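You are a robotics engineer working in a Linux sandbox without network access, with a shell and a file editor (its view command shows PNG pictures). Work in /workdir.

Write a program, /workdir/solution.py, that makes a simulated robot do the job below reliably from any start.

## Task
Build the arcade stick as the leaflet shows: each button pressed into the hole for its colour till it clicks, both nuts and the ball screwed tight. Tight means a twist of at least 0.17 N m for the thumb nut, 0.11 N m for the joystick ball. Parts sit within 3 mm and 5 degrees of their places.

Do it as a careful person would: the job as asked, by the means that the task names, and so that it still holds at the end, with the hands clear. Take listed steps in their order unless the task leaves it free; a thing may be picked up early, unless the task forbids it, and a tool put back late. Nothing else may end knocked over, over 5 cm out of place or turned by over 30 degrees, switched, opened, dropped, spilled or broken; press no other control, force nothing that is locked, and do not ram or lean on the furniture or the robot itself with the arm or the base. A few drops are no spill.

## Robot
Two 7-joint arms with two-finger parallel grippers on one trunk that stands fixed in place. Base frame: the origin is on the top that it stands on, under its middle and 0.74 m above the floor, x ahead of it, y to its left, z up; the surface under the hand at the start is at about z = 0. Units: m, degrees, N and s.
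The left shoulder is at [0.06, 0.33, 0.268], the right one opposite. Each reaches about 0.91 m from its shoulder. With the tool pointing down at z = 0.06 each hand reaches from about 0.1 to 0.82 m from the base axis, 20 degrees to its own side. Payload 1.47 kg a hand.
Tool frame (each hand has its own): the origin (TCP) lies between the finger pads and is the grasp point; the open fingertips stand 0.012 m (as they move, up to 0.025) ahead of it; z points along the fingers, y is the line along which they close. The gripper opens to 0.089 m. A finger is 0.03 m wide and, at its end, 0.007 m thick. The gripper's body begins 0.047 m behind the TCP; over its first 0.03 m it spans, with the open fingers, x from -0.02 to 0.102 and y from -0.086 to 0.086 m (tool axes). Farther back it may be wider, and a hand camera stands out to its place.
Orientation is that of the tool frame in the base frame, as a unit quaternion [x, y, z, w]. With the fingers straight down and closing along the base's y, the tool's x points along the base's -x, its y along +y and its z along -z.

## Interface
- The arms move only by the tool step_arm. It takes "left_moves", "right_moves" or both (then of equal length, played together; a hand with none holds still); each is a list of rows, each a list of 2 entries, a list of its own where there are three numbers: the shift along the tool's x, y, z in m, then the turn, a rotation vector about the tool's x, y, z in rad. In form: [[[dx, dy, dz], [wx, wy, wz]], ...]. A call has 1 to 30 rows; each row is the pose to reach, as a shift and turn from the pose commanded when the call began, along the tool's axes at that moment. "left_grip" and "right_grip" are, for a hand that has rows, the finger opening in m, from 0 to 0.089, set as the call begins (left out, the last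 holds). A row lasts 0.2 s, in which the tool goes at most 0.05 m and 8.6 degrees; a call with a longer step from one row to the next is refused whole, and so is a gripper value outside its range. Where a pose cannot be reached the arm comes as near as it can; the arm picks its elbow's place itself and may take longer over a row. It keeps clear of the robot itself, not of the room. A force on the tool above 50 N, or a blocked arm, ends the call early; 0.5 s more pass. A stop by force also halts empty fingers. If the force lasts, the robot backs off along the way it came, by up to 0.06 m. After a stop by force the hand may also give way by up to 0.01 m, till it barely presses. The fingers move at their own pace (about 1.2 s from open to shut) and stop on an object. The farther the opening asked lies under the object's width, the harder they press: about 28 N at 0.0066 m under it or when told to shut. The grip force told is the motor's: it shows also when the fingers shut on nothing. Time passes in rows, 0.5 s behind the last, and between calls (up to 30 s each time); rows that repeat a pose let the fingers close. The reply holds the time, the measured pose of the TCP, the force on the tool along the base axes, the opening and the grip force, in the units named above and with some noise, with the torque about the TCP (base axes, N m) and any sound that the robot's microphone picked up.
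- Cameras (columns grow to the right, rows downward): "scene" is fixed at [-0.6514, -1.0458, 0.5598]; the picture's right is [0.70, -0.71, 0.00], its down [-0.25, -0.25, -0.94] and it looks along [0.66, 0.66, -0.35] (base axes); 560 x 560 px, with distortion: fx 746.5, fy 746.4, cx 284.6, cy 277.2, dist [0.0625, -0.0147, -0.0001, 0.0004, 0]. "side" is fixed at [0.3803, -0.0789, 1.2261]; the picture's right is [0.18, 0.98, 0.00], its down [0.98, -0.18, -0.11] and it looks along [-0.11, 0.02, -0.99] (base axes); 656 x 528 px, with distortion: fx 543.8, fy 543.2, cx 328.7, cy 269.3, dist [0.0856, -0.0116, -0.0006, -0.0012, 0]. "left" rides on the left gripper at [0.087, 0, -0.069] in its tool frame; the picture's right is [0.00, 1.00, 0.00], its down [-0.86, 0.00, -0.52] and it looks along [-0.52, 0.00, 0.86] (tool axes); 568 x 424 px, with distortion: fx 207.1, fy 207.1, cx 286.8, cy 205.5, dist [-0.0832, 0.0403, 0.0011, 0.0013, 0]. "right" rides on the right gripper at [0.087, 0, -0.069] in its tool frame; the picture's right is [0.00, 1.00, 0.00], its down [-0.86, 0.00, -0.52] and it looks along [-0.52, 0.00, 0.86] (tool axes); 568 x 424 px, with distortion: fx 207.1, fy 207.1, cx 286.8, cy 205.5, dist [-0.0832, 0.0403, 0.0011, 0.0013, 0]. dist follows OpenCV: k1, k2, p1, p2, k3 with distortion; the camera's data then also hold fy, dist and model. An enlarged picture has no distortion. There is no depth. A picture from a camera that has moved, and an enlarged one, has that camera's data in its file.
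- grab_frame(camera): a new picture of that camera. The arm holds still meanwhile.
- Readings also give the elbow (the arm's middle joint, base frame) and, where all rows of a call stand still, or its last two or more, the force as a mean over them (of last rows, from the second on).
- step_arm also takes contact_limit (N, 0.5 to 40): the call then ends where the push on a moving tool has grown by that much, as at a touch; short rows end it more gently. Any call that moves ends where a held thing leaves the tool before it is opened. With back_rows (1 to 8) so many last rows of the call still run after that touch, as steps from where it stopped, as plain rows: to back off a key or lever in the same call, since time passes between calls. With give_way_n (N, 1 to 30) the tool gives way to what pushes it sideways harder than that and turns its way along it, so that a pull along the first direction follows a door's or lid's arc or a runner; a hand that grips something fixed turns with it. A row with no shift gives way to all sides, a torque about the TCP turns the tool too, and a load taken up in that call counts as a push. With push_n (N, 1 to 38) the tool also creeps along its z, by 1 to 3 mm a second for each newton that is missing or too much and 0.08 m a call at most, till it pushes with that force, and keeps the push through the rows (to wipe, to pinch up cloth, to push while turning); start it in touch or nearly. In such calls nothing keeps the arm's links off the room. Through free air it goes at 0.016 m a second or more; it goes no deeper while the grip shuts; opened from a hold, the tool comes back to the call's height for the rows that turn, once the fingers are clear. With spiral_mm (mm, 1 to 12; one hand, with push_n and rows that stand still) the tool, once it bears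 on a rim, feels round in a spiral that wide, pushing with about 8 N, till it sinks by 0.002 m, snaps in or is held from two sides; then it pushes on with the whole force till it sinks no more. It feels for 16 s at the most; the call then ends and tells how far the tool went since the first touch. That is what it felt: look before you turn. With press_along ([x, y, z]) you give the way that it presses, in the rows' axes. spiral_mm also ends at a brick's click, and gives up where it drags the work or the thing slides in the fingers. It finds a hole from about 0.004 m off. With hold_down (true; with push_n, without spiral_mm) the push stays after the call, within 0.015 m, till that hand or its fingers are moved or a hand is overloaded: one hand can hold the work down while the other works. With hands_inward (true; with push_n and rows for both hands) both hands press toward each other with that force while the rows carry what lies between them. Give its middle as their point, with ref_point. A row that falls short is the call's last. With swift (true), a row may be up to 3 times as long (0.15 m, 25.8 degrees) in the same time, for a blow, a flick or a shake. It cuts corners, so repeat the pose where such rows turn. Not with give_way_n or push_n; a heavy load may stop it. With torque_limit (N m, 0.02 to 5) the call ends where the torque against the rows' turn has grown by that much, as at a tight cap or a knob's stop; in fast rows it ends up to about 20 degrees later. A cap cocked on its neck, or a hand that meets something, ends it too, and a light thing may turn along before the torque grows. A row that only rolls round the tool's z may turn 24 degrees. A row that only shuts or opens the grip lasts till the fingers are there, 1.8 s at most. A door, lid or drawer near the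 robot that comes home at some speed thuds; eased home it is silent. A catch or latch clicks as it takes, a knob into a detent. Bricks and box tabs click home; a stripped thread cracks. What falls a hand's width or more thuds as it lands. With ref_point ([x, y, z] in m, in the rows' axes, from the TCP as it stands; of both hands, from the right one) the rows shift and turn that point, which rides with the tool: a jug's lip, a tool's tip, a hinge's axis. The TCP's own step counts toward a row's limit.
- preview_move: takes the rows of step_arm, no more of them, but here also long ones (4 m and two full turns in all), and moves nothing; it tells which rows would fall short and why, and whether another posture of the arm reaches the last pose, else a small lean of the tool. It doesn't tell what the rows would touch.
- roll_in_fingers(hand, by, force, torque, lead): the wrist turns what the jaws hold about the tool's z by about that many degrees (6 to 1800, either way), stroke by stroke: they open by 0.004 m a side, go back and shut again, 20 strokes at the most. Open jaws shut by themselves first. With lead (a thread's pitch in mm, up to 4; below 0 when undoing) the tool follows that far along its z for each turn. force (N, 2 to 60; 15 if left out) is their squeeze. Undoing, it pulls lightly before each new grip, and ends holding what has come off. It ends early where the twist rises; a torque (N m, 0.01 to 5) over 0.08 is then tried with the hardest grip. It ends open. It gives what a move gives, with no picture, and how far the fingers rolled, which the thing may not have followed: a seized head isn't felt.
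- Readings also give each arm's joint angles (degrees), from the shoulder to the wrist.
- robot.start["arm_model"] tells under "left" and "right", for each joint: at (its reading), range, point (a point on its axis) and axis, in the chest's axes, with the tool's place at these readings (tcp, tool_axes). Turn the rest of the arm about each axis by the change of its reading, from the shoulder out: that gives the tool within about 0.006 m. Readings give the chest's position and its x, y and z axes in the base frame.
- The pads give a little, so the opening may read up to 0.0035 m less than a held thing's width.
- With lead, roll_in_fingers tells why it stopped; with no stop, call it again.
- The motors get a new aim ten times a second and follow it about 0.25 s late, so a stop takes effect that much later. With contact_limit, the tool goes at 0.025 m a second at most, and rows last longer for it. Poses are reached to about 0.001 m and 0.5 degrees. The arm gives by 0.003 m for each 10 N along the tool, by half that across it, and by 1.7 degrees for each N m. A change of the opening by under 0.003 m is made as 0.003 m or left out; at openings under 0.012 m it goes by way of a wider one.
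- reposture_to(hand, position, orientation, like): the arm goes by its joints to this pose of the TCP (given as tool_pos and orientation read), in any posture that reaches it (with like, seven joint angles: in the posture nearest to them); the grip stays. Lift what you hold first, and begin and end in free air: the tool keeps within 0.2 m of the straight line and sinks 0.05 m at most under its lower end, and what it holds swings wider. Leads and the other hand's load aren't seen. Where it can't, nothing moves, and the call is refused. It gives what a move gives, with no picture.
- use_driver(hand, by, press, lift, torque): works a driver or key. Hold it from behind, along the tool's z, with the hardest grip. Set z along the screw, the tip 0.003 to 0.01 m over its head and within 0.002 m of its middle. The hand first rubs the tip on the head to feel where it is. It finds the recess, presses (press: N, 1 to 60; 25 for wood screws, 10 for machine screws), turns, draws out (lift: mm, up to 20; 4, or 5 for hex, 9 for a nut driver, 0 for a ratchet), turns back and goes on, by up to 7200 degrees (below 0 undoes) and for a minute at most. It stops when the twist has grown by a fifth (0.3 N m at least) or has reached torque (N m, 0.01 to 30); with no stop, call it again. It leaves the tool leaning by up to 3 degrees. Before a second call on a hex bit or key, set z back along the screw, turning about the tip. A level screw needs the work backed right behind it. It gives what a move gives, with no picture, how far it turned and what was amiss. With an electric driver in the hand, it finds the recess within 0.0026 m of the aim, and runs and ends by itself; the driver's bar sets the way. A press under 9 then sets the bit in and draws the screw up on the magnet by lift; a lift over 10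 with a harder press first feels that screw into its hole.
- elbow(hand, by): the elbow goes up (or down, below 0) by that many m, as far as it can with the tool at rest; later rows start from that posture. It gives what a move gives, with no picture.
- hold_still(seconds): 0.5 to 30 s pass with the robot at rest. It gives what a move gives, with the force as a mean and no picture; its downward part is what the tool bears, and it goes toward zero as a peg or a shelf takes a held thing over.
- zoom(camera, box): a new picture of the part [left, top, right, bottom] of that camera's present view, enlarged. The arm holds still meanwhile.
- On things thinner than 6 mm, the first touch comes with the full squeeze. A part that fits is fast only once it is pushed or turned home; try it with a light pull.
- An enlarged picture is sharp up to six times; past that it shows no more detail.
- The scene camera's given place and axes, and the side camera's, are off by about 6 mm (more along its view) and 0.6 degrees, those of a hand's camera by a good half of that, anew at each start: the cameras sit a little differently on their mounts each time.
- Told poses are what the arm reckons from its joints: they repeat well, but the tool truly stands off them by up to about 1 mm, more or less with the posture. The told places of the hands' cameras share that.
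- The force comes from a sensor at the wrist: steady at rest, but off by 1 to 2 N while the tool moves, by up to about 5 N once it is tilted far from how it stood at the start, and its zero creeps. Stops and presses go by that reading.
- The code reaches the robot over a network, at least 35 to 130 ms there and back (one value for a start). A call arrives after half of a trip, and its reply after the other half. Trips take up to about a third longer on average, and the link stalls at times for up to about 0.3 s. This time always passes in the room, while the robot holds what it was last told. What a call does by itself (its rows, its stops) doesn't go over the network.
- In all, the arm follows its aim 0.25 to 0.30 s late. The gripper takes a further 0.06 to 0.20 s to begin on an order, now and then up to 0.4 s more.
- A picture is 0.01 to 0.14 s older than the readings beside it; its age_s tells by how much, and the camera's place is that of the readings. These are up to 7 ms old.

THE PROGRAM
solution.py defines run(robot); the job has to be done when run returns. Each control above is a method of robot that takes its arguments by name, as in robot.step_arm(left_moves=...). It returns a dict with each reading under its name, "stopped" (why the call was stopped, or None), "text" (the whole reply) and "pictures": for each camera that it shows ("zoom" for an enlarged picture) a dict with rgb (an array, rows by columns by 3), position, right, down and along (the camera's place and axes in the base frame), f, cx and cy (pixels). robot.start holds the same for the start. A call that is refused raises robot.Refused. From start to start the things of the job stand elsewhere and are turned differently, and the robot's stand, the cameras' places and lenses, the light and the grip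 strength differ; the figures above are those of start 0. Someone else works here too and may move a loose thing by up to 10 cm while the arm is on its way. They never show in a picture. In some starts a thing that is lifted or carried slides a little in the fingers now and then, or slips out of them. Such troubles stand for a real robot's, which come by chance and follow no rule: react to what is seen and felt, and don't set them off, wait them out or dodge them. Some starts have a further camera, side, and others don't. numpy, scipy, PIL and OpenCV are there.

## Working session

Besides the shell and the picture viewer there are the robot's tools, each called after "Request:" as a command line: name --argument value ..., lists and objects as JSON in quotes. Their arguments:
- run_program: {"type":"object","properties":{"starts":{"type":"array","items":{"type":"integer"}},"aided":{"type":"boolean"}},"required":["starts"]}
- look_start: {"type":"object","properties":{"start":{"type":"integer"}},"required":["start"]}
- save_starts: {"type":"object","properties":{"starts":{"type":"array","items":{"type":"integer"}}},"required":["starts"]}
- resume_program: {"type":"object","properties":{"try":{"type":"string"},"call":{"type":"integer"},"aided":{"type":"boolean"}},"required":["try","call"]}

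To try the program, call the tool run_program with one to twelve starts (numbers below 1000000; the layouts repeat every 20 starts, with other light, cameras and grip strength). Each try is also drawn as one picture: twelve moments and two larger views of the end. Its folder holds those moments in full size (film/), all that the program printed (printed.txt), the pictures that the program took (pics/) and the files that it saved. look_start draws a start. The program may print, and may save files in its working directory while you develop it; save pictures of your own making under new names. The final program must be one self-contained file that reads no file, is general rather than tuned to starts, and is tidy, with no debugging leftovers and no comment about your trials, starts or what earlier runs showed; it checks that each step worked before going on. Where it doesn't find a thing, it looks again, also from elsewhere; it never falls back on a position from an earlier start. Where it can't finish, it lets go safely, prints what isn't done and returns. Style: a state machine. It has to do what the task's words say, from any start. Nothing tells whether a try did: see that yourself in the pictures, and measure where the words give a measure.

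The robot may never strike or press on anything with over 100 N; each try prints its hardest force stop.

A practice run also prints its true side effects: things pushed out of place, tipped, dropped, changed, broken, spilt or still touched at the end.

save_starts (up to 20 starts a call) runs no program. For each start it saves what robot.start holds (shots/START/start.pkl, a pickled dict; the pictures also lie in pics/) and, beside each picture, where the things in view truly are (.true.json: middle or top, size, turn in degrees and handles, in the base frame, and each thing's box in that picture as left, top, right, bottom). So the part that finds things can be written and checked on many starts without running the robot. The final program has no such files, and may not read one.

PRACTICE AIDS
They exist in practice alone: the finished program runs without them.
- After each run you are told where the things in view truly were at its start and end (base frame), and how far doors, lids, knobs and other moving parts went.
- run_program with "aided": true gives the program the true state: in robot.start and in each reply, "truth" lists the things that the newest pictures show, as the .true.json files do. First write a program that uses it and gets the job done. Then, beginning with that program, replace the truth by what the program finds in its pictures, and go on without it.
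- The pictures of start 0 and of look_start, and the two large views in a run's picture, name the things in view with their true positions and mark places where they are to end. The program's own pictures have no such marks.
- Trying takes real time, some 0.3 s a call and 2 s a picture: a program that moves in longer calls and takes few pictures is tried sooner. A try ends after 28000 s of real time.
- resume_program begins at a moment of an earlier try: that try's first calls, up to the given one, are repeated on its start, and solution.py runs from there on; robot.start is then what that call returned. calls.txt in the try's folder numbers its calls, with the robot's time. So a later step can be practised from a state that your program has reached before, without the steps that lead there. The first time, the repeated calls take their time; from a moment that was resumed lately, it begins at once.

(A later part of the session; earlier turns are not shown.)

```bash
cd /workdir && cat src/s8_job.py
```

```text
# ---------------------------------------------------------------- the job

class State(Enum):
    PREPARE = auto()
    CALIBRATE = auto()
    SURVEY = auto()
    MAKE_ROOM = auto()
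    CHOOSE = auto()
    SEARCH = auto()
    FIND_BORE = auto()
    APPROACH = auto()
    LOCATE = auto()
    PICK = auto()
    CARRY = auto()
    SET_DOWN = auto()
    ALIGN = auto()
    INSERT = auto()
    LOWER = auto()
    PRESS = auto()
    THREAD = auto()
    TIGHTEN = auto()
    COME_BACK = auto()
    CHECK = auto()
    RECOVER = auto()
    STOP = auto()
    DONE = auto()


# Heights of a part's foot over its seat in mm: for each look on its way in, and once it has entered.
WAY_IN = {BOARD: ([16], 1.8), JOYSTICK: ([14], 2.5), PANEL: ([48, 19], 2.5), THUMB_NUT: ([15], 6.5),
          SHAFT_SLEEVE: ([47], 2.5), DUST_WASHER: ([42, 28], 6.5), BALL: ([13], 4.8),
          **{kind: ([26], 16) for kind in (START, *BUTTONS.values())}}
# Flat parts with little play: how high over the seat they meet an edge, and the shifts that are tried there (mm, degrees).
CLOSE_FITS = {PANEL: (14, [(0, 0, 0), (0, 0.8, 0), (0, -0.8, 0), (0.8, 0, 0), (-0.8, 0, 0), (0, 0, 0.3), (0, 0, -0.3)]),
              DUST_WASHER: (24, [(0, 0, 0)] + [(*radius * about_z(angle)[:2, 0], 0)
                                               for radius, step in ((0.8, 60), (1.5, 30), (2.2, 20)) for angle in range(0, 360, step)])}
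STUD_BERTH = 0.152  # from an arm's base; nearer to it the hand has little room to turn
PATIENCE = 14


class Job:
    """The state machine. Each state is a method that returns the next state; any Trouble leads to RECOVER."""

    def __init__(self, robot):
        self.arms = [Arm(robot, name) for name in ("left", "right")]
        self.scene = Scene([arm.base for arm in self.arms])
        self.planner = Planner(self.arms, self.scene)
        self.pilot = Pilot(self.planner)
        self.scout = Scout(self.pilot)
        self.state, self.interrupted = State.PREPARE, None
        self.troubles = 0
        self.steps = []
        self.part = self.move = None
        self.grip = None  # the tool's pose in the frame of the held part
        self.goal = None  # where that part is to go; in the case's frame if it is a seat
        self.tries = self.detours = 0  # in this grip: at the seat, and to another place
        self.last_seen = None  # where the part of this step was last
        self.panel_rest = None  # where the panel lay
        self.has_fallen = False  # the part of this step
        self.ball_turn = np.eye(3)  # how the ball is taken to lie when its bore doesn't show

    def run(self):
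        while self.state is not State.DONE:
            try:
                self.state = getattr(self, self.state.name.lower())()
            except Trouble as trouble:
                print(f"{self.state.name}: {trouble}")
                if self.state not in (State.RECOVER, State.COME_BACK):
                    self.interrupted = self.state
                self.state = State.RECOVER

    @property
    def arm(self):
        return self.move.arm

    @property
    def kind(self):
        return self.part.kind

    @property
    def step(self):
        return self.steps[len(self.scene.seated)]

    @property
    def held(self):
        """The pose of the part in the hand."""
        return self.arm.tool @ self.grip.inverse()

    @property
    def holds(self):
        """Whether the fingers are shut on the part, and not on something else."""
        return self.arm.holds and abs(self.arm.width - self.move.grasp.width) < 4 * MM

    @property
    def target(self):
        return self.scene.case @ self.goal if self.move.seats else self.goal

    @property
    def height(self):
        """Of the held part over its target."""
        return self.held.p[2] - self.target.p[2]

    # ------------------------------------------------------------ getting to know the table

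    def prepare(self):
        for arm in self.arms:
            azimuth, radius, _ = arm.bearing(arm.aim)
            arm.move(Pose(arm.polar(azimuth, min(radius, 0.38), LOOKOUT_Z).p, arm.aim.R))
        for arm, side in zip(self.arms, (1, -1)):
            for azimuth in (-65, -35, -80, -10):
                if self.pilot.visit(arm, arm.polar(side * azimuth, 0.36, LOOKOUT_Z, 0, 22)):
                    self.scene.case = find_case(arm.look())
                    if self.scene.case is not None:
                        return State.CALIBRATE
        raise Trouble("the case is not in sight")

    def calibrate(self):
        """Each camera's offset and colour cast, from views all round the case."""
        for arm in self.arms:
            azimuth, radius, _ = arm.bearing(self.scene.case)
            radius = np.clip(radius, 0.27, 0.56)
            while gap(arm.polar(azimuth, radius, 0).p, self.planner.other(arm).base) < 0.28:
                radius -= 0.02
            views = []
            for turn, z in ((0, 0.24), (120, 0.24), (60, 0.15), (-60, 0.15), (-120, 0.24), (90, 0.2), (-90, 0.2)):
                lookout = arm.polar(azimuth, radius, z, turn)
                if len(views) < 5 + self.troubles and self.pilot.visit(arm, lookout, at_once=bool(views)):
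                    views.append(arm.look())
            arm.mount, self.scene.case = measure_mount(views, self.scene.case)
            arm.gains = table_gains(views, self.scene.case)
        self.scene.erase(self.scene.case, [CASE])
        return State.SURVEY

    def survey(self):
        for arm in self.arms[::-1]:
            for lookout in self.scout.lookouts(arm):
                if self.pilot.visit(arm, lookout):
                    self.scout.look(arm)
        if self.scout.hues is None and not self.scout.search(lambda: self.scout.hues, self.scene.case.p):
            print("The leaflet's colour plan can't be read.")
            return State.STOP
        self.steps = leaflet_steps(self.scout.hues)
        return State.MAKE_ROOM

    def make_room(self):
        """Slides the case out by its far wall if a stud stands too near an arm's base for the hand to turn there."""
        scene = self.scene
        studs = [scene.case @ step.pose for step in self.steps if step.kind is THUMB_NUT]
        radius, arm = min(((gap(stud.p, arm.base), arm) for stud in studs for arm in self.arms), key=lambda entry: entry[0])
        if radius > STUD_BERTH - 8 * MM:
            return State.CHOOSE
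        wall = min((pinch(tool_at([0, 77 * MM, 32 * MM], yaw), 6 * MM) for yaw in (0, 180)),
                   key=lambda grasp: abs(arm.bearing(scene.case @ grasp.tool)[2]))
        self.pilot.travel(arm, scene.case @ wall.tool, 90 * MM, opening=wall.opening)
        self.measure_case([arm.look()])
        arm.move((scene.case @ wall.tool).raised(30 * MM))
        if arm.feel(scene.case @ wall.tool, 6):
            arm.grip(0)
            moved = scene.case @ flat(0, min(STUD_BERTH - radius, 30 * MM), 0) @ wall.tool
            arm.glide([arm.aim.raised(5 * MM), moved.raised(5 * MM), moved], contact_limit=35)
            scene.case = flat(*(arm.tool @ wall.tool.inverse()).p[:2], scene.case.p[2], scene.case.yaw)
            arm.grip(wall.opening)
        arm.move(arm.aim.raised(90 * MM), speed=0.1)
        self.measure_case([arm.look()])
        return State.CHOOSE

    def search(self):
        """Looks for the part of this step: round where it was last, and everywhere if no other of its kind is at hand."""
        kind, scout = self.step.kind, self.scout
        scout.lost, scout.dismissed = kind, []
        if self.last_seen is not None:
            scout.search_round(Part(kind, self.scene.case @ self.step.pose), self.last_seen)
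        if not self.candidates() and not scout.search(self.candidates, self.scene.case.p if self.last_seen is None else self.last_seen):
            print(f"No {kind.name} is to be found.")
            return State.STOP
        return State.FIND_BORE if kind is BALL else State.CHOOSE

    def find_bore(self):
        ball = self.candidates()[0]
        if not self.scout.find_bore(ball):
            ball.pose = Pose(ball.pose(BALL_CENTRE) - self.ball_turn @ BALL_CENTRE, self.ball_turn)
        return State.CHOOSE

    # ------------------------------------------------------------ fetching a part

    def choose(self):
        if len(self.scene.seated) == len(self.steps):
            return State.STOP
        parts, seat = self.candidates(), self.scene.case @ self.step.pose
        if not parts:
            return State.SEARCH
        if self.step.kind in LAID_IN and self.sits(parts[0].pose, self.step.kind, seat):
            self.scene.loose.remove(parts[0])
            return self.next_step()
        parts = [part for part in parts if self.scene.over_case(part.pose.p)] or parts
        hides_its_seat = self.step.kind is PANEL and self.scene.over_case(parts[0].pose.p)
        plans = [(self.planner.plan(part, self.panel_rest if hides_its_seat else seat, not hides_its_seat), part) for part in parts]
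        plans = [(move, part) for move, part in plans if move is not None]
        if not plans:
            self.scene.loose = [part for part in self.scene.loose if part not in parts]
            self.last_seen, self.planner.failed = parts[0].pose.p, []
            raise Trouble(f"no grip brings the {self.step.kind.name} to its seat")
        self.move, self.part = min(plans, key=lambda plan: plan[0].cost)
        self.part.pose, self.last_seen = self.move.start, self.move.start.p
        self.goal = self.scene.case.inverse() @ self.move.goal if self.move.seats else self.move.goal
        return State.APPROACH

    def approach(self):
        arm, grasp = self.arm, self.move.grasp
        if self.kind is PANEL and self.move.seats:
            self.panel_rest = self.part.pose
            self.sight_studs()
        height = (60 if self.kind is PANEL else 90) * MM
        self.pilot.travel(arm, self.part.pose @ grasp.tool, height, grasp.stance, opening=grasp.opening)
        return State.LOCATE

    def locate(self):
        """Looks round, and measures the part from two heights."""
        kind, part = self.kind, self.part
        enough = FALLEN_SUPPORT if kind is JOYSTICK and part.pose.tilt > 20 else 0.5
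        self.scout.look(self.arm)
        blockers = self.scene.assembly()
        views = [self.close_up(part.pose, 20 * MM)]
        guesses = either_way(part.pose) if kind in (BOARD, PANEL) else [part.pose]
        fit = best_fit(kind.model, guesses, views, lying_freedom(kind, part.pose), 6 * MM, blockers)
        if fit.support > enough and difference(fit.pose, part.pose)[1] > 90:
            part.pose = fit.pose
            return State.CHOOSE
        if fit.support > enough:
            self.arm.move((fit.pose @ self.move.grasp.tool).raised((25 if kind is PANEL else 35) * MM), contact_limit=8)
            views.append(self.close_up(fit.pose, 12 * MM))
            fit = fit_model(kind.model, fit.pose, views, lying_freedom(kind, part.pose), 2.5 * MM, blockers)
        self.scene.loose = [other for other in self.scene.loose if other is not part]
        if fit.support <= enough:
            raise Trouble(f"the {kind.name} is not where it was")
        part.pose = fit.pose
        return State.PICK

    def pick(self):
        arm, grasp = self.arm, self.move.grasp
        tool, load = self.part.pose @ grasp.tool, arm.reading("ft_force")[2]
        if not arm.feel(tool, 6) and difference(arm.tool, tool)[0] > 2 * MM:
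            raise Trouble(f"the fingers met something on their way to the {self.kind.name}")
        grip = self.reach_past_washer() if self.kind is DUST_WASHER and grasp.can_seat else grasp.tool
        arm.grip(grasp.shut)
        if not arm.holds or abs(arm.width - grasp.width) > 6 * MM:
            raise Trouble(f"the fingers did not close on the {self.kind.name} as meant")
        self.tries, self.detours, grasp.width = 0, 0, arm.width
        if self.kind is BALL:
            self.ball_turn = self.target.R
        if on_thread(self.part, self.target) and self.is_fast():
            self.grip = grip
            return State.TIGHTEN
        if not arm.feel(arm.aim.raised((7 if self.kind in SMALL_KINDS else 12) * MM), 12) or arm.reading("ft_force")[2] < load - 7:
            raise Trouble(f"the {self.kind.name} does not come up freely")
        self.grip = grip
        self.measure_grip([self.close_up(self.held, 12 * MM)])
        return State.CARRY

    def carry(self):
        height = WAY_IN[self.kind][0][0] if self.move.seats else 14
        self.pilot.travel(self.arm, self.target @ self.grip, height * MM, self.move.grasp.stance, (self.part, self.grip))
        return State.ALIGN if self.move.seats else State.SET_DOWN

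    def set_down(self):
        self.arm.feel((self.target @ self.grip).raised(-8 * MM), 4)
        self.expect_hold()
        self.last_seen = self.held(self.kind.middle)
        self.let_go()
        return State.SEARCH

    # ------------------------------------------------------------ putting it in

    def align(self):
        """Measures the seat and the part in the hand, and centres the one over the other."""
        for height in WAY_IN[self.kind][0]:
            self.arm.move((self.target @ self.grip).raised(height * MM), speed=0.05)
            self.expect_hold()
            if self.kind is PANEL:
                self.measure_grip(self.stud_views(self.held))
            else:
                views = [self.arm.look(), self.arm.zoom(np.vstack([self.held(self.kind.skin), self.target.p]), 20 * MM)]
                self.measure_grip(views[1:])
                self.measure_case(views)
            if gap(self.held.p, self.target.p) > 6 * MM:
                return State.CARRY
            self.arm.move((self.target @ self.grip).raised((height - 2) * MM), speed=0.03)
        return State.LOWER if self.kind in CLOSE_FITS else State.INSERT

    def lower(self):
        """A push on an edge would tip a flat part in the fingers, so the way in is sought by light touches."""
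        arm, firm = self.arm, self.arm.width
        edge, shifts = CLOSE_FITS[self.kind]
        for x, y, yaw in shifts:
            if self.sinks(self.target @ flat(x * MM, y * MM, 0, yaw) @ self.grip, edge):
                arm.feel(arm.aim.raised(-edge * MM), 4)
                return State.CHECK
            if not self.holds or arm.width < firm - 2 * MM:
                break
        return State.CHECK if self.kind is PANEL else State.INSERT

    def insert(self):
        arm, entered = self.arm, WAY_IN[self.kind][1] * MM
        self.tries += 1
        arm.clicks = 0
        arm.feel((self.target @ self.grip).raised(-4 * MM), 5)
        self.expect_hold()
        may_slide_off = self.kind is BALL and self.has_fallen
        if self.height > entered and not may_slide_off:
            arm.push([arm.aim] * 3, 8, spiral_mm=2.5)
            self.expect_hold()
        if self.height > entered or gap(self.held.p, self.target.p) > 8 * MM:
            raise Trouble(f"the {self.kind.name} does not go into its seat")
        return State.CHECK if self.kind in LAID_IN else State.THREAD if self.kind in TIGHT else State.PRESS

    def press(self):
        for force in (14, 22, 30, 38, 38):
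            if not self.arm.clicks:
                self.arm.push([self.arm.aim] * 8, force, give_way_n=3)
        if not self.arm.clicks and not self.is_fast():
            raise Trouble(f"the {self.kind.name} does not click")
        return State.CHECK

    def thread(self):
        """Turns the part under a light push, stroke by stroke, till its thread has caught."""
        arm, turned = self.arm, 0
        while turned < 640:
            if not arm.holds:
                self.turn_back(look=True)
                arm.grip(0)
                self.expect_hold()
            axis, stroke = Pose([self.grip.inverse().p[0], 0, 0]), self.stroke()
            arm.push([arm.aim @ axis @ flat(0, 0, 0, turn) @ axis.inverse() for turn in range(8, stroke + 1, 8)], 4)
            turned += stroke
            if self.is_fast():
                return State.TIGHTEN
            arm.feel(arm.aim.raised(-12 * MM), 3)
            arm.grip(self.move.grasp.width + 10 * MM)
        arm.grip(0)
        raise Trouble(f"the thread of the {self.kind.name} does not catch")

    def tighten(self):
        strokes = []
        while sum(strokes) < 4000:
            self.turn_back(look=len(strokes) % 3 == 0)
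            strokes.append(self.stroke())
            if self.arm.roll(strokes[-1], TIGHT[self.kind]):
                return State.CHECK
        raise Trouble(f"the {self.kind.name} does not get tight")

    def come_back(self):
        """Leaves a part on its thread and returns to it in a fresh posture."""
        arm, grasp = self.arm, self.move.grasp
        part = flat(*self.target.p[:2], np.clip(self.held.p[2] - self.target.p[2], 0, 5 * MM) + self.target.p[2], self.target.yaw)
        arm.grip(grasp.width + 10 * MM)
        self.pilot.travel(arm, part @ grasp.tool, 35 * MM, grasp.stance, opening=grasp.opening)
        self.centre_on(part)
        return self.interrupted

    def check(self):
        """Lets go and sees whether the part sits in its seat; where it doesn't show well, from other sides too."""
        arm, kind = self.arm, self.kind
        self.let_go()
        self.last_seen = self.target.p
        for lookout in [None] + self.scout.lookouts_over(self.target.p, arm):
            if lookout is None or self.pilot.visit(arm, lookout):
                if lookout is not None and kind is not PANEL:
                    self.measure_case([arm.look()])
                view = self.close_up(self.target, 20 * MM)
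                fit = fit_model(kind.model, self.target, [view], lying_freedom(kind, self.target), 4 * MM, self.scene.assembly())
                if fit.support > 0.3 and self.sits(fit.pose, kind, self.target):
                    return self.next_step()
        raise Trouble(f"the {kind.name} does not sit in its seat")

    # ------------------------------------------------------------ when something goes wrong, and the end

    def recover(self):
        self.troubles += 1
        if self.troubles > PATIENCE:
            return State.STOP
        if self.interrupted in (State.PREPARE, State.CALIBRATE):
            return State.PREPARE
        if not self.steps:
            return State.SURVEY
        if self.interrupted in (State.MAKE_ROOM, State.CHOOSE, State.SEARCH, State.FIND_BORE):
            return State.CHOOSE
        arm = self.arm
        if self.grip is None:
            if self.interrupted in (State.APPROACH, State.LOCATE, State.PICK):
                self.planner.failed.append((arm, self.part.pose @ self.move.grasp.tool))
        elif self.interrupted is State.TIGHTEN or self.interrupted is State.THREAD and not arm.holds:
            return State.COME_BACK
        elif self.holds and self.back_off():
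            return self.retreat()
        else:
            self.last_seen, self.grip, self.has_fallen = self.held(self.kind.middle), None, True
        if arm.width < self.move.grasp.opening - 5 * MM:
            arm.grip(max(arm.width + 4 * MM, release_opening(self.kind, self.move.grasp)))
        arm.glide([arm.aim.raised(np.clip(0.14 - arm.aim.p[2], 0.005, 0.06))], speed=0.1)
        return State.SEARCH if self.scene.lacks(self.kind) else State.CHOOSE

    def back_off(self):
        """Lifts the held part clear of its seat; tells whether it came up."""
        over_seat = self.move.seats and gap(self.held.p, self.target.p) < 20 * MM
        rise = WAY_IN[self.kind][0][0] * MM - self.height if over_seat else 0.0
        return self.arm.feel(self.arm.aim.raised(max(rise, 6 * MM)), 8) and self.holds

    def retreat(self):
        """With the part still in the hand: tries its seat again, or puts it down for a new grip."""
        arm = self.arm
        at_seat = self.interrupted in (State.INSERT, State.PRESS, State.THREAD)
        if at_seat and self.tries < 3:
            return State.ALIGN
        self.detours += 1
        if self.detours > 2:
            self.goal = self.held.raised(-self.held.p[2])
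            return State.SET_DOWN
        if at_seat and self.kind is BALL:
            self.ball_turn = tipped(0, 180)  # so it gets turned over, and its bore comes into sight
        self.planner.failed.append((arm, self.target @ self.grip))
        rest = self.panel_rest if self.kind is PANEL else self.planner.rest_near(self.part, arm, self.move.grasp)
        self.move, self.goal = replace(self.move, seats=False), rest
        return State.CARRY

    def stop(self):
        for arm in self.arms:
            try:
                if arm.holds:
                    arm.feel(arm.aim.raised(-arm.aim.p[2]), 4)
                    arm.grip(arm.width + 10 * MM)
                self.pilot.park(arm)
            except Trouble as trouble:
                print(f"STOP: {trouble}")
        missing = [step.kind.name for step in self.steps[len(self.scene.seated):]] if self.steps else ["every part"]
        print("Not done: " + ", ".join(missing) if missing else "The arcade stick is built.")
        return State.DONE

    # ------------------------------------------------------------ what several states do

    def candidates(self):
        return [part for part in self.scene.loose if part.kind is self.step.kind]

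    @staticmethod
    def sits(pose, kind, seat):
        """Whether a part at that pose is in its seat."""
        distance, angle = min((difference(pose, same) for same in kind.same_poses(seat)), key=lambda apart: apart[1])
        return distance < 3.5 * MM and (pose.tilt if kind in SMALL_KINDS else angle) < 4

    def next_step(self):
        self.scene.seated.append(self.step)
        self.troubles, self.has_fallen, self.last_seen = 0, False, None
        self.planner.failed, self.scout.lost = [], None
        return State.CHOOSE

    def close_up(self, pose, margin):
        return self.arm.look() if self.kind is PANEL else self.arm.zoom(pose(self.kind.skin), margin)

    def expect_hold(self):
        if not self.holds:
            raise Trouble(f"the {self.kind.name} has left the fingers")

    def reach_past_washer(self):
        """The fingertips reach past the thin washer on its peg, or else bear on what it lies on. Gives the grip."""
        arm, pose = self.arm, self.part.pose
        on_peg = abs(pose.p[2] - PEG_Z * MM) < 5 * MM
        has_room = arm.feel(arm.aim.raised(-(3 if on_peg else 7) * MM), 5)
        grip = self.move.grasp.tool
        return grip.raised(arm.aim.p[2] - pose(grip.p)[2]) if has_room else grip.raised(1 * MM)

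    def measure_grip(self, views):
        """Where the part sits in the fingers; a round one counts as tilted only if that fits clearly better."""
        self.expect_hold()
        guess, kind, blockers = self.held, self.kind, self.scene.assembly()
        if kind in SMALL_KINDS:
            guess = self.arm.tool @ Pose(self.grip.p, self.move.grasp.tool.R).inverse()
            fit = fit_model(kind.model, guess, views, freedom((4, 0.7, 3), (0, 0, 0)), 5 * MM, blockers)
            if kind is not BALL:
                tilted = fit_model(kind.model, self.held, views, freedom((4, 0.7, 3), (0, 8, 0)), 5 * MM, blockers)
                if difference(tilted.pose, guess)[1] > 3 and tilted.count > 1.15 * fit.count:
                    fit = tilted
        else:
            fit = fit_model(kind.model, guess, views, freedom((4, 4, 4), (3, 3, 3)), 5 * MM, blockers)
        if fit.support >= 0.4:
            self.grip = fit.pose.inverse() @ self.arm.tool
        elif self.move.seats:
            raise Trouble(f"the {kind.name} doesn't sit in the fingers as it should")

    def measure_case(self, views):
        """By its rim and floor while it is open, later by the panel; if it has been moved, all round its place."""
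        scene = self.scene
        model, level = (panel_model, PANEL_Z * MM) if scene.covered else (case_model, 0.0)
        blockers = [body for body in scene.assembly()[1:] if body[1] is not PANEL.hull]
        blockers += [(self.held, self.kind.hull)] if self.grip is not None else []
        guess = flat(*scene.case.p[:2], level, scene.case.yaw)
        fit = fit_model(model, guess, views, freedom((3, 3, 2), (0, 0, 1)), 4 * MM, blockers)
        if fit.support < 0.35:
            shifts = itertools.product(np.arange(-0.1, 0.11, 0.02), repeat=2)
            guesses = [guess @ flat(*shift) for shift in shifts]
            fit = best_fit(model, guesses, views[:1], freedom((10, 10, 1), (0, 0, 5)), 12 * MM, blockers)
        if fit.support < 0.35:
            raise Trouble("the case is not where it was")
        scene.case = fit.pose.raised(-level)

    def sight_studs(self):
        """The panel will hide its seat: so that is measured first, from where the hand will hold the panel over it."""
        arm, grasp, scene = self.arm, self.move.grasp, self.scene
        self.pilot.travel(arm, self.target @ grasp.tool, 60 * MM, grasp.stance, opening=grasp.opening)
        self.measure_case([arm.look()])
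        arm.move((self.target @ grasp.tool).raised(WAY_IN[PANEL][0][-1] * MM), contact_limit=8)
        fit = fit_model(case_model, scene.case, self.stud_views(self.target), freedom((3, 3, 3), (1, 1, 1)), 2.5 * MM, scene.assembly()[1:])
        if fit.support > 0.5:
            self.goal = scene.case.inverse() @ fit.pose @ self.step.pose

    def sinks(self, seated, edge):
        """Lowers the tool toward seated a millimetre at a time; tells whether it passes that height without a touch."""
        arm, start = self.arm, seated.raised((edge + 3) * MM)
        arm.move(arm.aim.raised(start.p[2] - arm.aim.p[2]), start, speed=0.02)
        width, load = arm.width, arm.reading("ft_force")[2]
        return all(arm.play([seated.raised(height * MM)] * 3) and abs(arm.width - width) < 0.4 * MM
                   and arm.reading("ft_force")[2] < load + 1.5 for height in range(edge + 1, edge - 5, -1))

    def stud_views(self, panel):
        return [self.arm.look()] + [self.arm.zoom(panel(HOLES[at].skin()), 35 * MM) for at in STUDS_AT]

    def is_fast(self):
        """Whether the held part stays in its seat under a light pull."""
        came_off = any(self.arm.feel(self.arm.aim.raised(5 * MM), 4) for _ in range(2))
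        self.expect_hold()
        return not came_off

    def turn_back(self, look):
        """Opens the fingers and takes them back for a new stroke."""
        arm = self.arm
        if arm.holds:
            arm.grip(self.move.grasp.width + 10 * MM)
        arm.spin(arm.room_to_spin(wrap(self.target.yaw - tool_yaw(arm.aim) - 135) + 135))
        if abs(arm.reading("joint angles")[2]) > 35 and self.move.grasp.stance == USUAL:
            arm.raise_elbow()
        if look:
            self.centre_on(flat(*self.held.p, tool_yaw(arm.aim)))

    def stroke(self):
        """How far the hand can screw on from where it stands."""
        degrees = round(-self.arm.room_to_spin(-THREAD_STROKE))
        if degrees < 24:
            raise Trouble(f"the hand has no room to turn the {self.kind.name}")
        return degrees

    def centre_on(self, guess):
        """Sets the open fingers round the part that stands on its thread."""
        fit = fit_model(self.kind.model, guess, [self.close_up(guess, 12 * MM)], freedom((2, 2, 2), (0, 0, 0)), 4 * MM)
        if fit.support < 0.5:
            self.grip = None
            raise Trouble(f"the {self.kind.name} is not on its thread")
        self.grip = self.move.grasp.tool
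        self.arm.feel(fit.pose @ self.grip, 6)

    def let_go(self):
        self.arm.grip(max(self.arm.width, release_opening(self.kind, self.move.grasp)))
        self.grip = None
        self.arm.glide([self.arm.aim.raised((45 if self.kind in SMALL_KINDS else 80) * MM)], speed=0.1)


def run(robot):
    Job(robot).run()
```

```bash
cd /workdir && cat src/s7_pilot.py src/s5_scene.py
```

```text
# ---------------------------------------------------------------- getting about and looking round

HUB_Z = 0.2
LOOKOUT_Z = 0.33
FALLEN_SUPPORT = 0.3  # few edges show of a black part that lies among black ones


class Pilot:
    """Takes one hand at a time from place to place, while the other waits aside."""

    def __init__(self, planner):
        self.planner, self.scene, self.router = planner, planner.scene, Router(planner)

    @staticmethod
    def hub(arm, tool, inner=0.26, outer=0.42):
        """A pose high over the table, near the tool's, where the arm can change its posture."""
        radii = gap([tool.p, tool([0, 0, -0.2])], arm.base)
        outward = max(inner - radii.min(), min(0.0, outer - radii.max()))
        return tool.shifted(unit((tool.p - arm.base) * [1, 1, 0]) * outward + UP * max(0.0, HUB_Z - tool.p[2]))

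    def follow(self, arm, target, height, load):
        """Goes by rows to that height over target, if they also reach down to it; tells whether they do."""
        for path in self.router.routes(arm, target.raised(height), load):
            if arm.can_follow(path + [target]):
                arm.move(*path, speed=0.2 if load is None else 0.125)
                return True
        return False

    def withdraw(self, arm, load=None):
        """Goes to where the arm can change its posture."""
        hub = self.hub(arm, arm.aim)
        if difference(hub, arm.aim)[0] < 15 * MM:
            return
        rise = hub.p[2] - arm.aim.p[2]
        if not any(self.follow(arm, goal, 0.0, load) for goal in (hub, arm.aim.raised(rise))):
            if not self.follow(arm, hub.raised(-rise), 0.0, load):
                arm.raise_elbow()
            arm.glide(self.router.routes(arm, hub, load)[0])
        if arm.aim.p[2] < HUB_Z - 30 * MM:
            raise Trouble(f"the {arm.name} hand does not get clear")

    def park(self, arm):
        if not arm.parked:
            self.withdraw(arm)
            beside_case = 0.0 if self.scene.case is None else self.scene.case.p[1] + 0.12
            azimuth = -65 if arm.name == "right" else np.degrees(np.arcsin(np.clip(beside_case / 0.38, -0.1, 0.95)))
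            arm.reposture(arm.polar(azimuth, 0.38, LOOKOUT_Z))
            arm.parked = True

    def wake(self, arm):
        self.park(self.planner.other(arm))
        arm.parked = False

    def visit(self, arm, lookout, at_once=False):
        """Goes to a pose high over the table; tells whether the arm got there."""
        self.wake(arm)
        if not at_once:
            self.withdraw(arm)
        try:
            arm.reposture(lookout)
        except Trouble:
            return False
        return True

    def travel(self, arm, target, height, stance=USUAL, load=None, opening=None):
        """Goes to that height over target, in a posture that gets down to it."""
        self.wake(arm)
        if load is not None and self.follow(arm, target, height, load):
            return
        self.withdraw(arm, load)
        if opening is not None and abs(opening - arm.width) > 3 * MM:
            arm.grip(opening)
        usual, posture = self.hub(arm, target), arm.chain.posture(target, stance)
        ways = [(usual, arm.chain.posture(usual, stance))] + [(self.hub(arm, target, inner, 1.0), posture) for inner in (0.17, 0.21)]
        for hub, posture in ways:
            try:
                arm.reposture(hub, posture)
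            except Trouble:
                if load is not None and not arm.holds:
                    raise
                continue
            if self.follow(arm, target, height, load):
                return
        raise Trouble(f"the {arm.name} arm finds no way to its place")


class Scout:
    """Finds the parts and the leaflet's colour plan, and enters them in the scene."""

    def __init__(self, pilot):
        self.pilot, self.scene, self.arms = pilot, pilot.scene, pilot.planner.arms
        self.hues = None
        self.lost = None  # the kind that may lie in any way, and on the case too
        self.dismissed = []

    def lookouts(self, arm, radius=0.36, turn=0, lean=22):
        """A fan of poses that overlooks the arm's share of the table."""
        side = 1 if arm.name == "left" else -1
        poses = [arm.polar(side * azimuth, radius, LOOKOUT_Z, turn, lean) for azimuth in range(-75, 101, 25)]
        return [pose for pose in poses if abs(pose.p[1] - self.scene.case.p[1]) < 0.6]

    def arm_for(self, place):
        return min(self.arms, key=lambda arm: gap(arm.base, place) + 0.1 * arm.parked)

    def lookouts_over(self, place, arm):
        """Poses that look down on place from three sides."""
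        azimuth, radius, _ = arm.bearing(Pose(place))
        z = 0.25 if self.lost is PANEL else HUB_Z
        return [arm.polar(azimuth, np.clip(radius, 0.26, 0.52), z, turn) for turn in (0, 120, -120)]

    def look(self, arm):
        view = arm.look()
        self.scene.carve(view)
        self.notice_plates(arm, view)
        for corners in leaflet_plans(view) if self.hues is None else []:
            self.hues = self.hues or read_plan(arm.zoom(corners, 8 * MM))
        self.notice_blobs(arm, view, Grid(view.pose.p - 0.42, view.pose.p + 0.42, 2 * MM), 0)
        if self.scene.covered and self.lost in SMALL_KINDS and self.scene.lacks(self.lost):
            self.notice_blobs(arm, view, Grid(self.scene.case.p - 0.18, self.scene.case.p + 0.18, 2 * MM), PANEL_Z)

    def notice_plates(self, arm, view):
        for kind, usual, others in ((PANEL, 28, (4, 50, 70)), (BOARD, 8, (20, 45))):
            if self.scene.lacks(kind):
                fit = find_plate(kind, view, [usual], False)
                if kind is self.lost and fit.support < 0.85:
                    fit = find_plate(kind, view, [usual, *others], True)
                if fit.support > 0.6:
                    zoom = arm.zoom(fit.pose(kind.skin), 8 * MM)
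                    fit = best_fit(kind.model, either_way(fit.pose), [zoom], lying_freedom(kind, fit.pose), 3 * MM)
                    self.scene.add(Part(kind, fit.pose))

    def notice_blobs(self, arm, view, grid, level):
        """Looks closer at what may be a missing part, and at what has turned up on the bare table."""
        scene = self.scene
        known = scene.bodies() + [(scene.case, [CASE])] * (level == 0)
        for hue, place, area in blobs(view, grid, level * MM, known):
            kinds = [JOYSTICK] if hue == "grey" and area > 2000 else [kind for kind in SMALL_KINDS if kind.hue == hue]
            if level:
                levels = {kind: (PANEL_Z, PANEL_Z - 21) for kind in kinds if kind is self.lost and scene.over_case(place)}
            else:
                wanted = any(scene.lacks(kind) for kind in kinds) or scene.grid.read(scene.heights, place) == 0
                levels = {kind: kind.rests for kind in kinds if wanted and not scene.over_case(place)}
            if levels and self.is_new(place) and not self.examine(arm, place, levels, 65 if area > 2000 else 40):
                self.dismissed.append(place)

    def is_new(self, place):
        known = any(gap(part.pose(part.kind.middle), place) < min(part.kind.radius, 35 * MM) + 3 * MM for part in self.scene.loose)
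        in_reach = place[0] > -0.08 and min(gap(place, arm.base) for arm in self.arms) < 0.72
        return in_reach and not known and sum(gap(place, other) < 15 * MM for other in self.dismissed) < 3

    def examine(self, arm, place, levels, margin):
        """Enters the part that an enlarged view shows at that place; tells whether there is one."""
        on_case = self.scene.over_case(place)
        blockers = [body for body in self.scene.assembly() if body[1] in (CASE_HULL, PANEL.hull) and on_case]
        part = identify(arm.zoom(place, margin * MM), place, levels, self.lost, blockers)
        if part is None or self.scene.is_seated(part):
            return False
        self.scene.add(part)
        return True

    def search_round(self, seat, near):
        """Looks for a lost part round the place where it was last, also where it makes no patch of its own."""
        arm, kind, views = self.arm_for(near), seat.kind, []
        middle, z = seat.pose(kind.middle), seat.pose.p[2] / MM
        for lookout in self.lookouts_over(near, arm):
            if self.scene.lacks(kind) and self.pilot.visit(arm, lookout):
                self.look(arm)
                if self.scene.lacks(kind) and kind is JOYSTICK:
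                    views.append(arm.zoom(np.append(near[:2], 30 * MM), 75 * MM))
                if self.scene.lacks(kind) and kind in SMALL_KINDS and gap(middle, near) < 50 * MM:
                    self.examine(arm, middle, {kind: (z, z + 4) + (z + 24.5,) * (kind is DUST_WASHER)}, 45)
        if self.scene.lacks(kind) and views:
            fit = find_fallen(kind, views, near, [(self.scene.case, CASE_HULL)])
            if fit.support > FALLEN_SUPPORT and fit.count > 30 * len(views):
                self.scene.add(Part(kind, fit.pose))

    def search(self, found, near):
        """Looks from more and more places, first at what lies round near, till found() holds."""
        for radius, turn, lean in ((0.36, 0, 22), (0.30, 0, 0), (0.40, 90, 0), (0.40, -90, 0), (0.42, 180, 15)):
            self.dismissed = []
            for arm in sorted(self.arms, key=lambda arm: gap(arm.base, near)):
                for lookout in sorted(self.lookouts(arm, radius, turn, lean), key=lambda pose: gap(pose.p, near)):
                    if self.pilot.visit(arm, lookout):
                        self.look(arm)
                    if found():
                        return True
        return False

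    def find_bore(self, ball):
        """Sets the ball's pose by its bore; tells whether that shows from any side."""
        arm = self.arm_for(ball.pose.p)
        for lookout in self.lookouts_over(ball.pose.p, arm):
            if self.pilot.visit(arm, lookout):
                view = arm.zoom(ball.skin, 10 * MM)
                upright = Pose(ball.pose(BALL_CENTRE) - BALL_CENTRE)
                ball.pose = fit_model(ball_model, upright, [view], freedom((5, 5, 2), (0, 0, 0)), 6 * MM).pose
                pose = ball_attitude(view, ball.pose)
                if pose is not None:
                    ball.pose = pose
                    return True
        return False


# ---------------------------------------------------------------- what stands where

LEVELS = np.array([0, 10, 20, 30, 40, 50, 65, 80, 100, 125, 150, 200]) * MM
STAND_Z = 30 * MM  # the wooden stands of the parts are lower than this
ARM_BASE = [cylinder(0, 0, 130, 0, 15), cylinder(0, 0, 100, 0, 350), box(-75, 0, 70, 70, 0, 70)]
POLE = [cylinder(0, 0, 110, 0, 15), box(-30, 0, 130, 60, 0, 70), cylinder(0, 0, 40, 0, 900)]
CASE_HULL = ([box(0, 0, 280, 160, 0, FLOOR_Z)] + POSTS + [cylinder(*at, 6, RIM_Z, STUD_Z) for at in STUDS_AT]
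             + [box(137 * side, 0, 6, 160, 0, RIM_Z) for side in (1, -1)]
             + [box(0, 77 * side, 280, 6, 0, RIM_Z) for side in (1, -1)]
             + [POCKET] + [cylinder(x, 28, 5, FLOOR_Z, 20.5) for x in (-22, 102)])


class Scene:
    """The case, the loose and the seated parts, and bounds on the height of everything else."""

    def __init__(self, bases):
        self.grid = Grid((-0.25, -1.1), (0.95, 1.1), 4 * MM)
        self.heights = np.full(self.grid.xy.shape[:2], LEVELS[-1])  # of what isn't wood
        self.votes = np.zeros(self.heights.shape)  # above 0 where the wood is the table's, not a stand's
        self.room = None
        self.robot = [(Pose(base), ARM_BASE) for base in bases] + [(Pose(), POLE)]
        for body in self.robot:
            self.erase(*body)
        self.case = None
        self.loose = []
        self.seated = []

    @property
    def covered(self):
        return any(part.kind is PANEL for part in self.seated)

    def lacks(self, kind):
        return sum(part.kind is kind for part in self.loose + self.seated) < KIT[kind]

    def over_case(self, point):
        return CASE.covers(self.case.inverse()(point))

    def is_seated(self, part):
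        """Whether what was taken for that part is a button or a nut in its seat."""
        middle = self.case.inverse()(part.pose(part.kind.middle))
        return any(gap(other.pose.p, middle) < 10 * MM for other in self.seated if other.kind not in LAID_IN)

    def carve(self, view):
        """Nothing is higher than a ray that reaches the wood. The stands' wood is redder than the table's."""
        pixels = np.stack(np.meshgrid(*(np.arange(0, size, 4) + 1.5 for size in view.size)), axis=-1)
        clear = cv2.resize(np.uint8(view.sees(view.on_plane(pixels, 0))), view.size, interpolation=cv2.INTER_NEAREST)
        wood = cv2.erode(np.uint8(wood_mask(view.rgb)) & cv2.erode(clear, disc(4)), disc(1))
        vote = wood * np.clip((chroma(cv2.GaussianBlur(view.rgb, (0, 0), 1.5))[..., 1] - 0.007) / 0.005, -1, 1)
        for z in LEVELS[::-1]:
            pixels = np.float32(view.project(self.grid.points(z)))
            free = cv2.remap(wood, pixels, None, cv2.INTER_NEAREST) > 0
            self.heights[free] = np.minimum(self.heights[free], z)
        self.votes += cv2.remap(vote, pixels, None, cv2.INTER_NEAREST)
        self.room = None

    def erase(self, pose, solids):
        """A known body takes the place of the heights round it."""
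        points = pose(np.concatenate([solid.skin() for solid in solids]))
        self.grid.paint(self.heights, points, 0, 20 * MM)
        if points[:, 2].min() < 4 * MM and solids is not BOARD.hull:
            self.grid.paint(self.votes, points, 10, 14 * MM)
        self.room = None

    def add(self, part):
        middle = part.pose(part.kind.middle)
        self.loose = [other for other in self.loose if other.kind.radius > 2 * part.kind.radius
                      or gap(other.pose(other.kind.middle), middle) > 15 * MM] + [part]
        self.erase(*part.body)

    def assembly(self):
        """The bodies of the case and of the parts in their seats."""
        if self.case is None:
            return []
        return [(self.case, CASE_HULL)] + [(self.case @ part.pose, part.kind.hull) for part in self.seated]

    def bodies(self, but=None):
        closed = [(self.case, [CASE])] if self.covered else []
        return self.robot + self.assembly() + closed + [part.body for part in self.loose if part is not but]

    def clearance(self, points, bodies):
        """How far each set of points, along the last but one axis, is from the bodies and from unknown things."""
        if self.room is None:
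            self.room = np.dstack([cv2.distanceTransform(np.uint8(self.heights < z), cv2.DIST_L2, 3)
                                   for z in LEVELS[1:]]) * self.grid.step
        unknown = np.maximum(self.grid.read(self.room, points), points[..., 2:] - LEVELS[1:]).min(axis=-1)
        known = np.full(unknown.shape, 0.1)
        for pose, solids in bodies:
            near = gap(points, pose.p) < 0.22
            local = pose.inverse()(points[near])
            for solid in solids:
                known[near] = np.minimum(known[near], solid.distance(local))
        return known.min(axis=-1), unknown.min(axis=-1)

    def tops(self, but=None):
        """The height of what stands on each cell; an empty hole in the panel counts as a deep pit."""
        tops = np.zeros(self.heights.shape)
        skins = [pose(solid.skin()) for pose, solids in self.bodies(but) for solid in solids]
        for points in sorted(skins, key=lambda points: points[:, 2].max()):
            self.grid.paint(tops, points, points[:, 2].max())
        unknown = np.maximum(self.heights, STAND_Z * (self.votes <= 0))
        tops = np.maximum(tops, cv2.morphologyEx(unknown, cv2.MORPH_OPEN, np.ones((3, 3))))
        for at in [START_AT] + BUTTONS_AT if self.covered else []:
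            if self.grid.read(tops, self.case(np.array([*at, 0]) * MM)) < (PANEL_Z + 4) * MM:
                self.grid.paint(tops, self.case(HOLES[at].skin()), -0.05)
        return tops

    def free_places(self, radius, but):
        """Places on the bare table with that much room round them, and how much more they have."""
        room = cv2.distanceTransform(np.uint8(self.tops(but) == 0), cv2.DIST_L2, 3)[::5, ::5] * self.grid.step - radius
        return self.grid.points()[::5, ::5][room > 0], room[room > 0]
```

```bash
cd /workdir && cat src/s3_arm.py
```

```text
# ---------------------------------------------------------------- kinematics

TOOL_DOWN = np.diag([-1.0, 1.0, -1.0])


def tool_at(p, yaw, lean=0.0):
    """The tool pointing down with its camera looking toward yaw; lean tips the wrist that way, camera on top."""
    return Pose(p, tipped(yaw, lean) @ TOOL_DOWN)


def tool_yaw(tool):
    return heading(tool.R[:, 1]) - 90


@dataclass(frozen=True)
class Stance:
    """A sort of posture: the joint angles that it resembles, and the joint that keeps to its angle."""
    angles: tuple
    fixed: int


def elbow_up(swing):
    return Stance((0, 0, swing, 120, 0, 60, 0), 2)


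USUAL = elbow_up(0)
TURNED_OVER = Stance((0, -20, 0, 160, 155, -35, 0), 4)  # the wrist flipped: it reaches closer to the base


class Chain:
    """The kinematics of one arm. Angles are in degrees."""

    def __init__(self, model, chest):
        self.zero = np.array(model["at"], float)
        self.limits = np.array(model["range"], float) + np.outer([8, 8, 8, 0, 8, 8, 8], [1, -1])
        self.points = chest(model["point"])
        self.axes = unit(np.array(model["axis"], float)) @ chest.R.T
        self.tool = chest @ Pose(model["tcp"], Rotation.from_matrix(np.array(model["tool_axes"]).T).as_matrix())
        self.shoulder = self.points[1]

    def forward(self, q):
        """The tool's pose, and a point on each joint's axis and the axis."""
        R, p = np.eye(3), np.zeros(3)
        points, axes = np.empty((7, 3)), np.empty((7, 3))
        for i, angle in enumerate(np.radians(q - self.zero)):
            points[i], axes[i] = R @ self.points[i] + p, R @ self.axes[i]
            R = R @ rotation(self.axes[i] * angle)
            p = points[i] - R @ self.points[i]
        return Pose(p, R) @ self.tool, points, axes

    def follow(self, target, q, free):
        """The posture next to q that reaches target by the free joints, or None."""
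        q = np.array(q, float)
        for _ in range(30):
            tool, points, axes = self.forward(q)
            error = np.concatenate([target.p - tool.p, 0.3 * cv2.Rodrigues(target.R @ tool.R.T)[0][:, 0]])
            size = np.linalg.norm(error)
            if size < 0.8 * MM:
                return q
            jacobian = np.vstack([np.cross(axes, tool.p - points).T, 0.3 * axes.T]) * free
            step = jacobian.T @ np.linalg.solve(jacobian @ jacobian.T + 1e-4 * np.eye(6), error * min(1, 0.1 / size))
            q += np.degrees(step)
        return None

    def keeps_up(self, path, q):
        """Whether the joints, moving as little as they can, follow the path about in their ranges and with the elbow up."""
        low, high = self.limits[:, 0] - 25, self.limits[:, 1] + 25
        for pose in path:
            q = self.follow(pose, q, np.ones(7))
            if q is None or np.any((q < low) | (q > high)) or self.forward(q)[1][3, 2] < self.shoulder[2] + 0.05:
                return False
        return True

    def posture(self, target, stance=USUAL):
        """The joint angles that reach target in that stance, or None."""
        q = np.array(stance.angles, float)
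        tool = self.forward(q)[0]
        turn = heading(target([0, 0, -0.2]) - self.shoulder) - heading(tool([0, 0, -0.2]) - self.shoulder)
        q[0] = wrap(turn) * self.axes[0, 2]
        tool, _, axes = self.forward(q)
        q[6] = wrap(tool_yaw(target) - tool_yaw(tool)) * np.sign(axes[6, 2])
        q = self.follow(target, q, np.arange(7) != stance.fixed)
        if q is not None:
            q[6] = wrap(q[6])
            if np.all((self.limits[:, 0] < q) & (q < self.limits[:, 1])):
                return q
        return None


def between(a, b, share):
    return Pose(a.p + (b.p - a.p) * share, a.R @ rotation(rotation_vector(a.R.T @ b.R) * share))


def difference(a, b):
    """The distance and the angle between two poses."""
    return np.linalg.norm(a.p - b.p), np.degrees(np.linalg.norm(rotation_vector(a.R.T @ b.R)))


# ---------------------------------------------------------------- one arm and its camera

class Trouble(Exception):
    """Something did not go as meant; the step has to be taken up again."""


ROW_SECONDS = 0.2
GIVE = 0.38 * MM  # for each newton along the tool


class Arm:
    """Moves one arm and keeps track of the pose that it was last told, its aim."""

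    def __init__(self, robot, name):
        self.robot, self.name, self.reply = robot, name, robot.start
        chest = Pose(robot.start["chest position"], np.array(robot.start["chest axes"]).T)
        self.chain = Chain(robot.start["arm_model"][name], chest)
        self.base = self.chain.shoulder * [1, 1, 0]
        self.aim, self.aim_is_exact = self.tool, True
        self.parked = False
        self.clicks = 0
        self.mount = np.zeros(6)
        self.gains = np.ones(3)
        self.lens = View(robot.start["pictures"][name], OPEN)

    def reading(self, key):
        return np.array(self.reply[f"{self.name}_{key}"], float)

    @property
    def tool(self):
        return Pose(self.reading("tool_pos"), Rotation.from_quat(self.reading("orientation")).as_matrix())

    @property
    def width(self):
        return float(self.reading("width"))

    @property
    def holds(self):
        return self.width > 5 * MM and self.reading("finger_force") > 8

    def call(self, control, **arguments):
        try:
            reply = getattr(self.robot, control)(**arguments)
        except self.robot.Refused as refusal:
            raise Trouble(f"{control} was refused: {refusal}")
        if f"{self.name}_tool_pos" in reply:
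            self.reply = reply
        self.clicks += "snap" in reply["text"]
        return reply

    def rows(self, poses):
        """The poses as steps from the aim; a turn runs on past 180 degrees."""
        rows, last = [], np.zeros(3)
        for pose in poses:
            step = self.aim.inverse() @ pose
            turn = rotation_vector(step.R)
            axis = turn / max(np.linalg.norm(turn), 1e-9)
            last = turn + 2 * np.pi * round((last - turn) @ axis / (2 * np.pi)) * axis
            rows.append([step.p.tolist(), last.tolist()])
        return {f"{self.name}_moves": rows}

    def play(self, poses, grip=None, **options):
        """One call of rows; tells whether the tool went all the way."""
        if grip is not None:
            options[f"{self.name}_grip"] = float(np.clip(grip, 0, OPEN))
        reply = self.call("step_arm", **self.rows(poses), **options)
        distance, angle = difference(self.tool, poses[-1])
        arrived = not reply["stopped"] and distance < (4 if self.aim_is_exact else 8) * MM and angle < 3
        went_far = difference(self.aim, poses[-1])[0] > 10 * MM
        self.aim = poses[-1] if arrived and (self.aim_is_exact or not went_far) else self.tool
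        self.aim_is_exact |= went_far or bool(reply["stopped"])
        return arrived

    def push(self, poses, force, **options):
        """Rows under a push along the tool, which is eased off after them."""
        reply = self.call("step_arm", **self.rows(poses), push_n=force, **options)
        self.aim, self.aim_is_exact = self.tool.raised(-GIVE * max(self.reading("ft_force")[2], 0)), False
        if reply["stopped"] and "spiral_mm" not in options:
            raise Trouble(f"the {self.name} hand's push was stopped: {reply['stopped']}")
        self.play([self.tool] * 2)
        self.aim_is_exact = False

    def glide(self, path, speed=0.15, **options):
        """Goes straight from pose to pose; tells whether it got to the last."""
        poses = []
        for start, end in zip([self.aim] + path, path):
            distance, angle = difference(start, end)
            count = max(1, int(np.ceil(max(distance / (speed * ROW_SECONDS), angle / 8.2))))
            poses += [between(start, end, (k + 1) / count) for k in range(count)]
        poses.append(path[-1])
        return all(self.play(poses[k:k + 21], **options) for k in range(0, len(poses), 21))

    def move(self, *path, **options):
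        if not self.glide(list(path), **options):
            raise Trouble(f"the {self.name} hand was stopped short: {self.reply['stopped'] or 'out of reach'}")

    def feel(self, target, force):
        """Goes slowly toward target till it is there or touches something; tells whether it got there."""
        return self.glide([target], contact_limit=force)

    def spin(self, degrees):
        """Turns the tool, which points down, to the left about its own axis."""
        count = max(1, int(np.ceil(abs(degrees) / 20)))
        if not self.play([self.aim @ flat(0, 0, 0, -degrees * min(1, (k + 1) / count)) for k in range(count + 2)]):
            raise Trouble(f"the {self.name} hand does not turn")

    def rows_in_reach(self, poses):
        """How many of these poses the tool would get to, one after the other."""
        short = re.search(r"fall short: row (\d+)", self.call("preview_move", **self.rows(poses))["text"])
        return len(poses) if short is None else int(short[1]) - 1

    def can_follow(self, path):
        picked = [path[k] for k in np.unique(np.linspace(0, len(path) - 1, 30).round().astype(int))]
        return self.chain.keeps_up(picked, self.reading("joint angles")) and self.rows_in_reach(picked) == len(picked)

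    def room_to_spin(self, degrees):
        """As much of that turn to the left as the tool can make, with a little to spare."""
        count = self.rows_in_reach([self.aim @ flat(0, 0, 0, -degrees * k / 20) for k in range(1, 22)])
        return degrees * max(count - 1, 0) / 20

    def grip(self, opening):
        self.play([self.aim] * 3, opening)

    def reposture(self, target, posture=None):
        posture = self.chain.posture(target) if posture is None else posture
        if posture is None:
            raise Trouble(f"the {self.name} arm has no posture for its place")
        reply = self.call("reposture_to", hand=self.name, position=target.p.tolist(),
                          orientation=Rotation.from_matrix(target.R).as_quat().tolist(), like=posture.tolist())
        distance, angle = difference(self.tool, target)
        if reply["stopped"] or distance > 4 * MM or angle > 3:
            self.aim = self.tool
            raise Trouble(f"the {self.name} arm did not get to its place: {reply['stopped']}")
        self.aim, self.aim_is_exact = target, True

    def roll(self, by, torque):
        """Grips, screws on and opens; tells whether the twist has risen to that torque."""
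        reply = self.call("roll_in_fingers", hand=self.name, by=by, torque=torque, lead=1)
        self.aim, self.aim_is_exact = self.tool, False
        if "no room to roll" in reply["text"]:
            raise Trouble(f"the {self.name} wrist has no room to roll")
        return "twist" in reply["text"]

    def raise_elbow(self):
        self.call("elbow", hand=self.name, by=0.15)

    def polar(self, azimuth, radius, z, turn=0.0, lean=0.0):
        """A pose round the arm's own base; with no turn the camera is outboard."""
        return tool_at(self.base + about_z(azimuth)[:, 0] * radius + UP * z, azimuth + 180 + turn, lean)

    def bearing(self, tool):
        """The azimuth, radius and turn of a pose round the arm's own base."""
        azimuth = heading(tool.p - self.base)
        return azimuth, gap(tool.p, self.base), wrap(tool_yaw(tool) - azimuth - 180)

    def look(self):
        return View(self.call("grab_frame", camera=self.name)["pictures"][self.name], self.width, self.mount, self.gains)

    def zoom(self, points, margin):
        """An enlarged picture that takes in these points and a margin round them."""
        local = (self.tool @ CAMERA_IN_TOOL).nudged(self.mount).inverse()(np.reshape(points, (-1, 3)))
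        pixels, size = self.lens.pixels(local), self.lens.size
        spare = (margin * self.lens.focal[0] / np.maximum(local[:, 2], 0.02))[:, None]
        low, high = (pixels - spare).min(axis=0), (pixels + spare).max(axis=0)
        extent = size * np.clip(((high - low) / size).max(), 1 / 6, 0.95)
        corner = np.clip((low + high - extent) / 2, 0, size - extent)
        reply = self.call("zoom", camera=self.name, box=[int(v) for v in (*corner, *(corner + extent))])
        return View(reply["pictures"]["zoom"], self.width, self.mount, self.gains)
```

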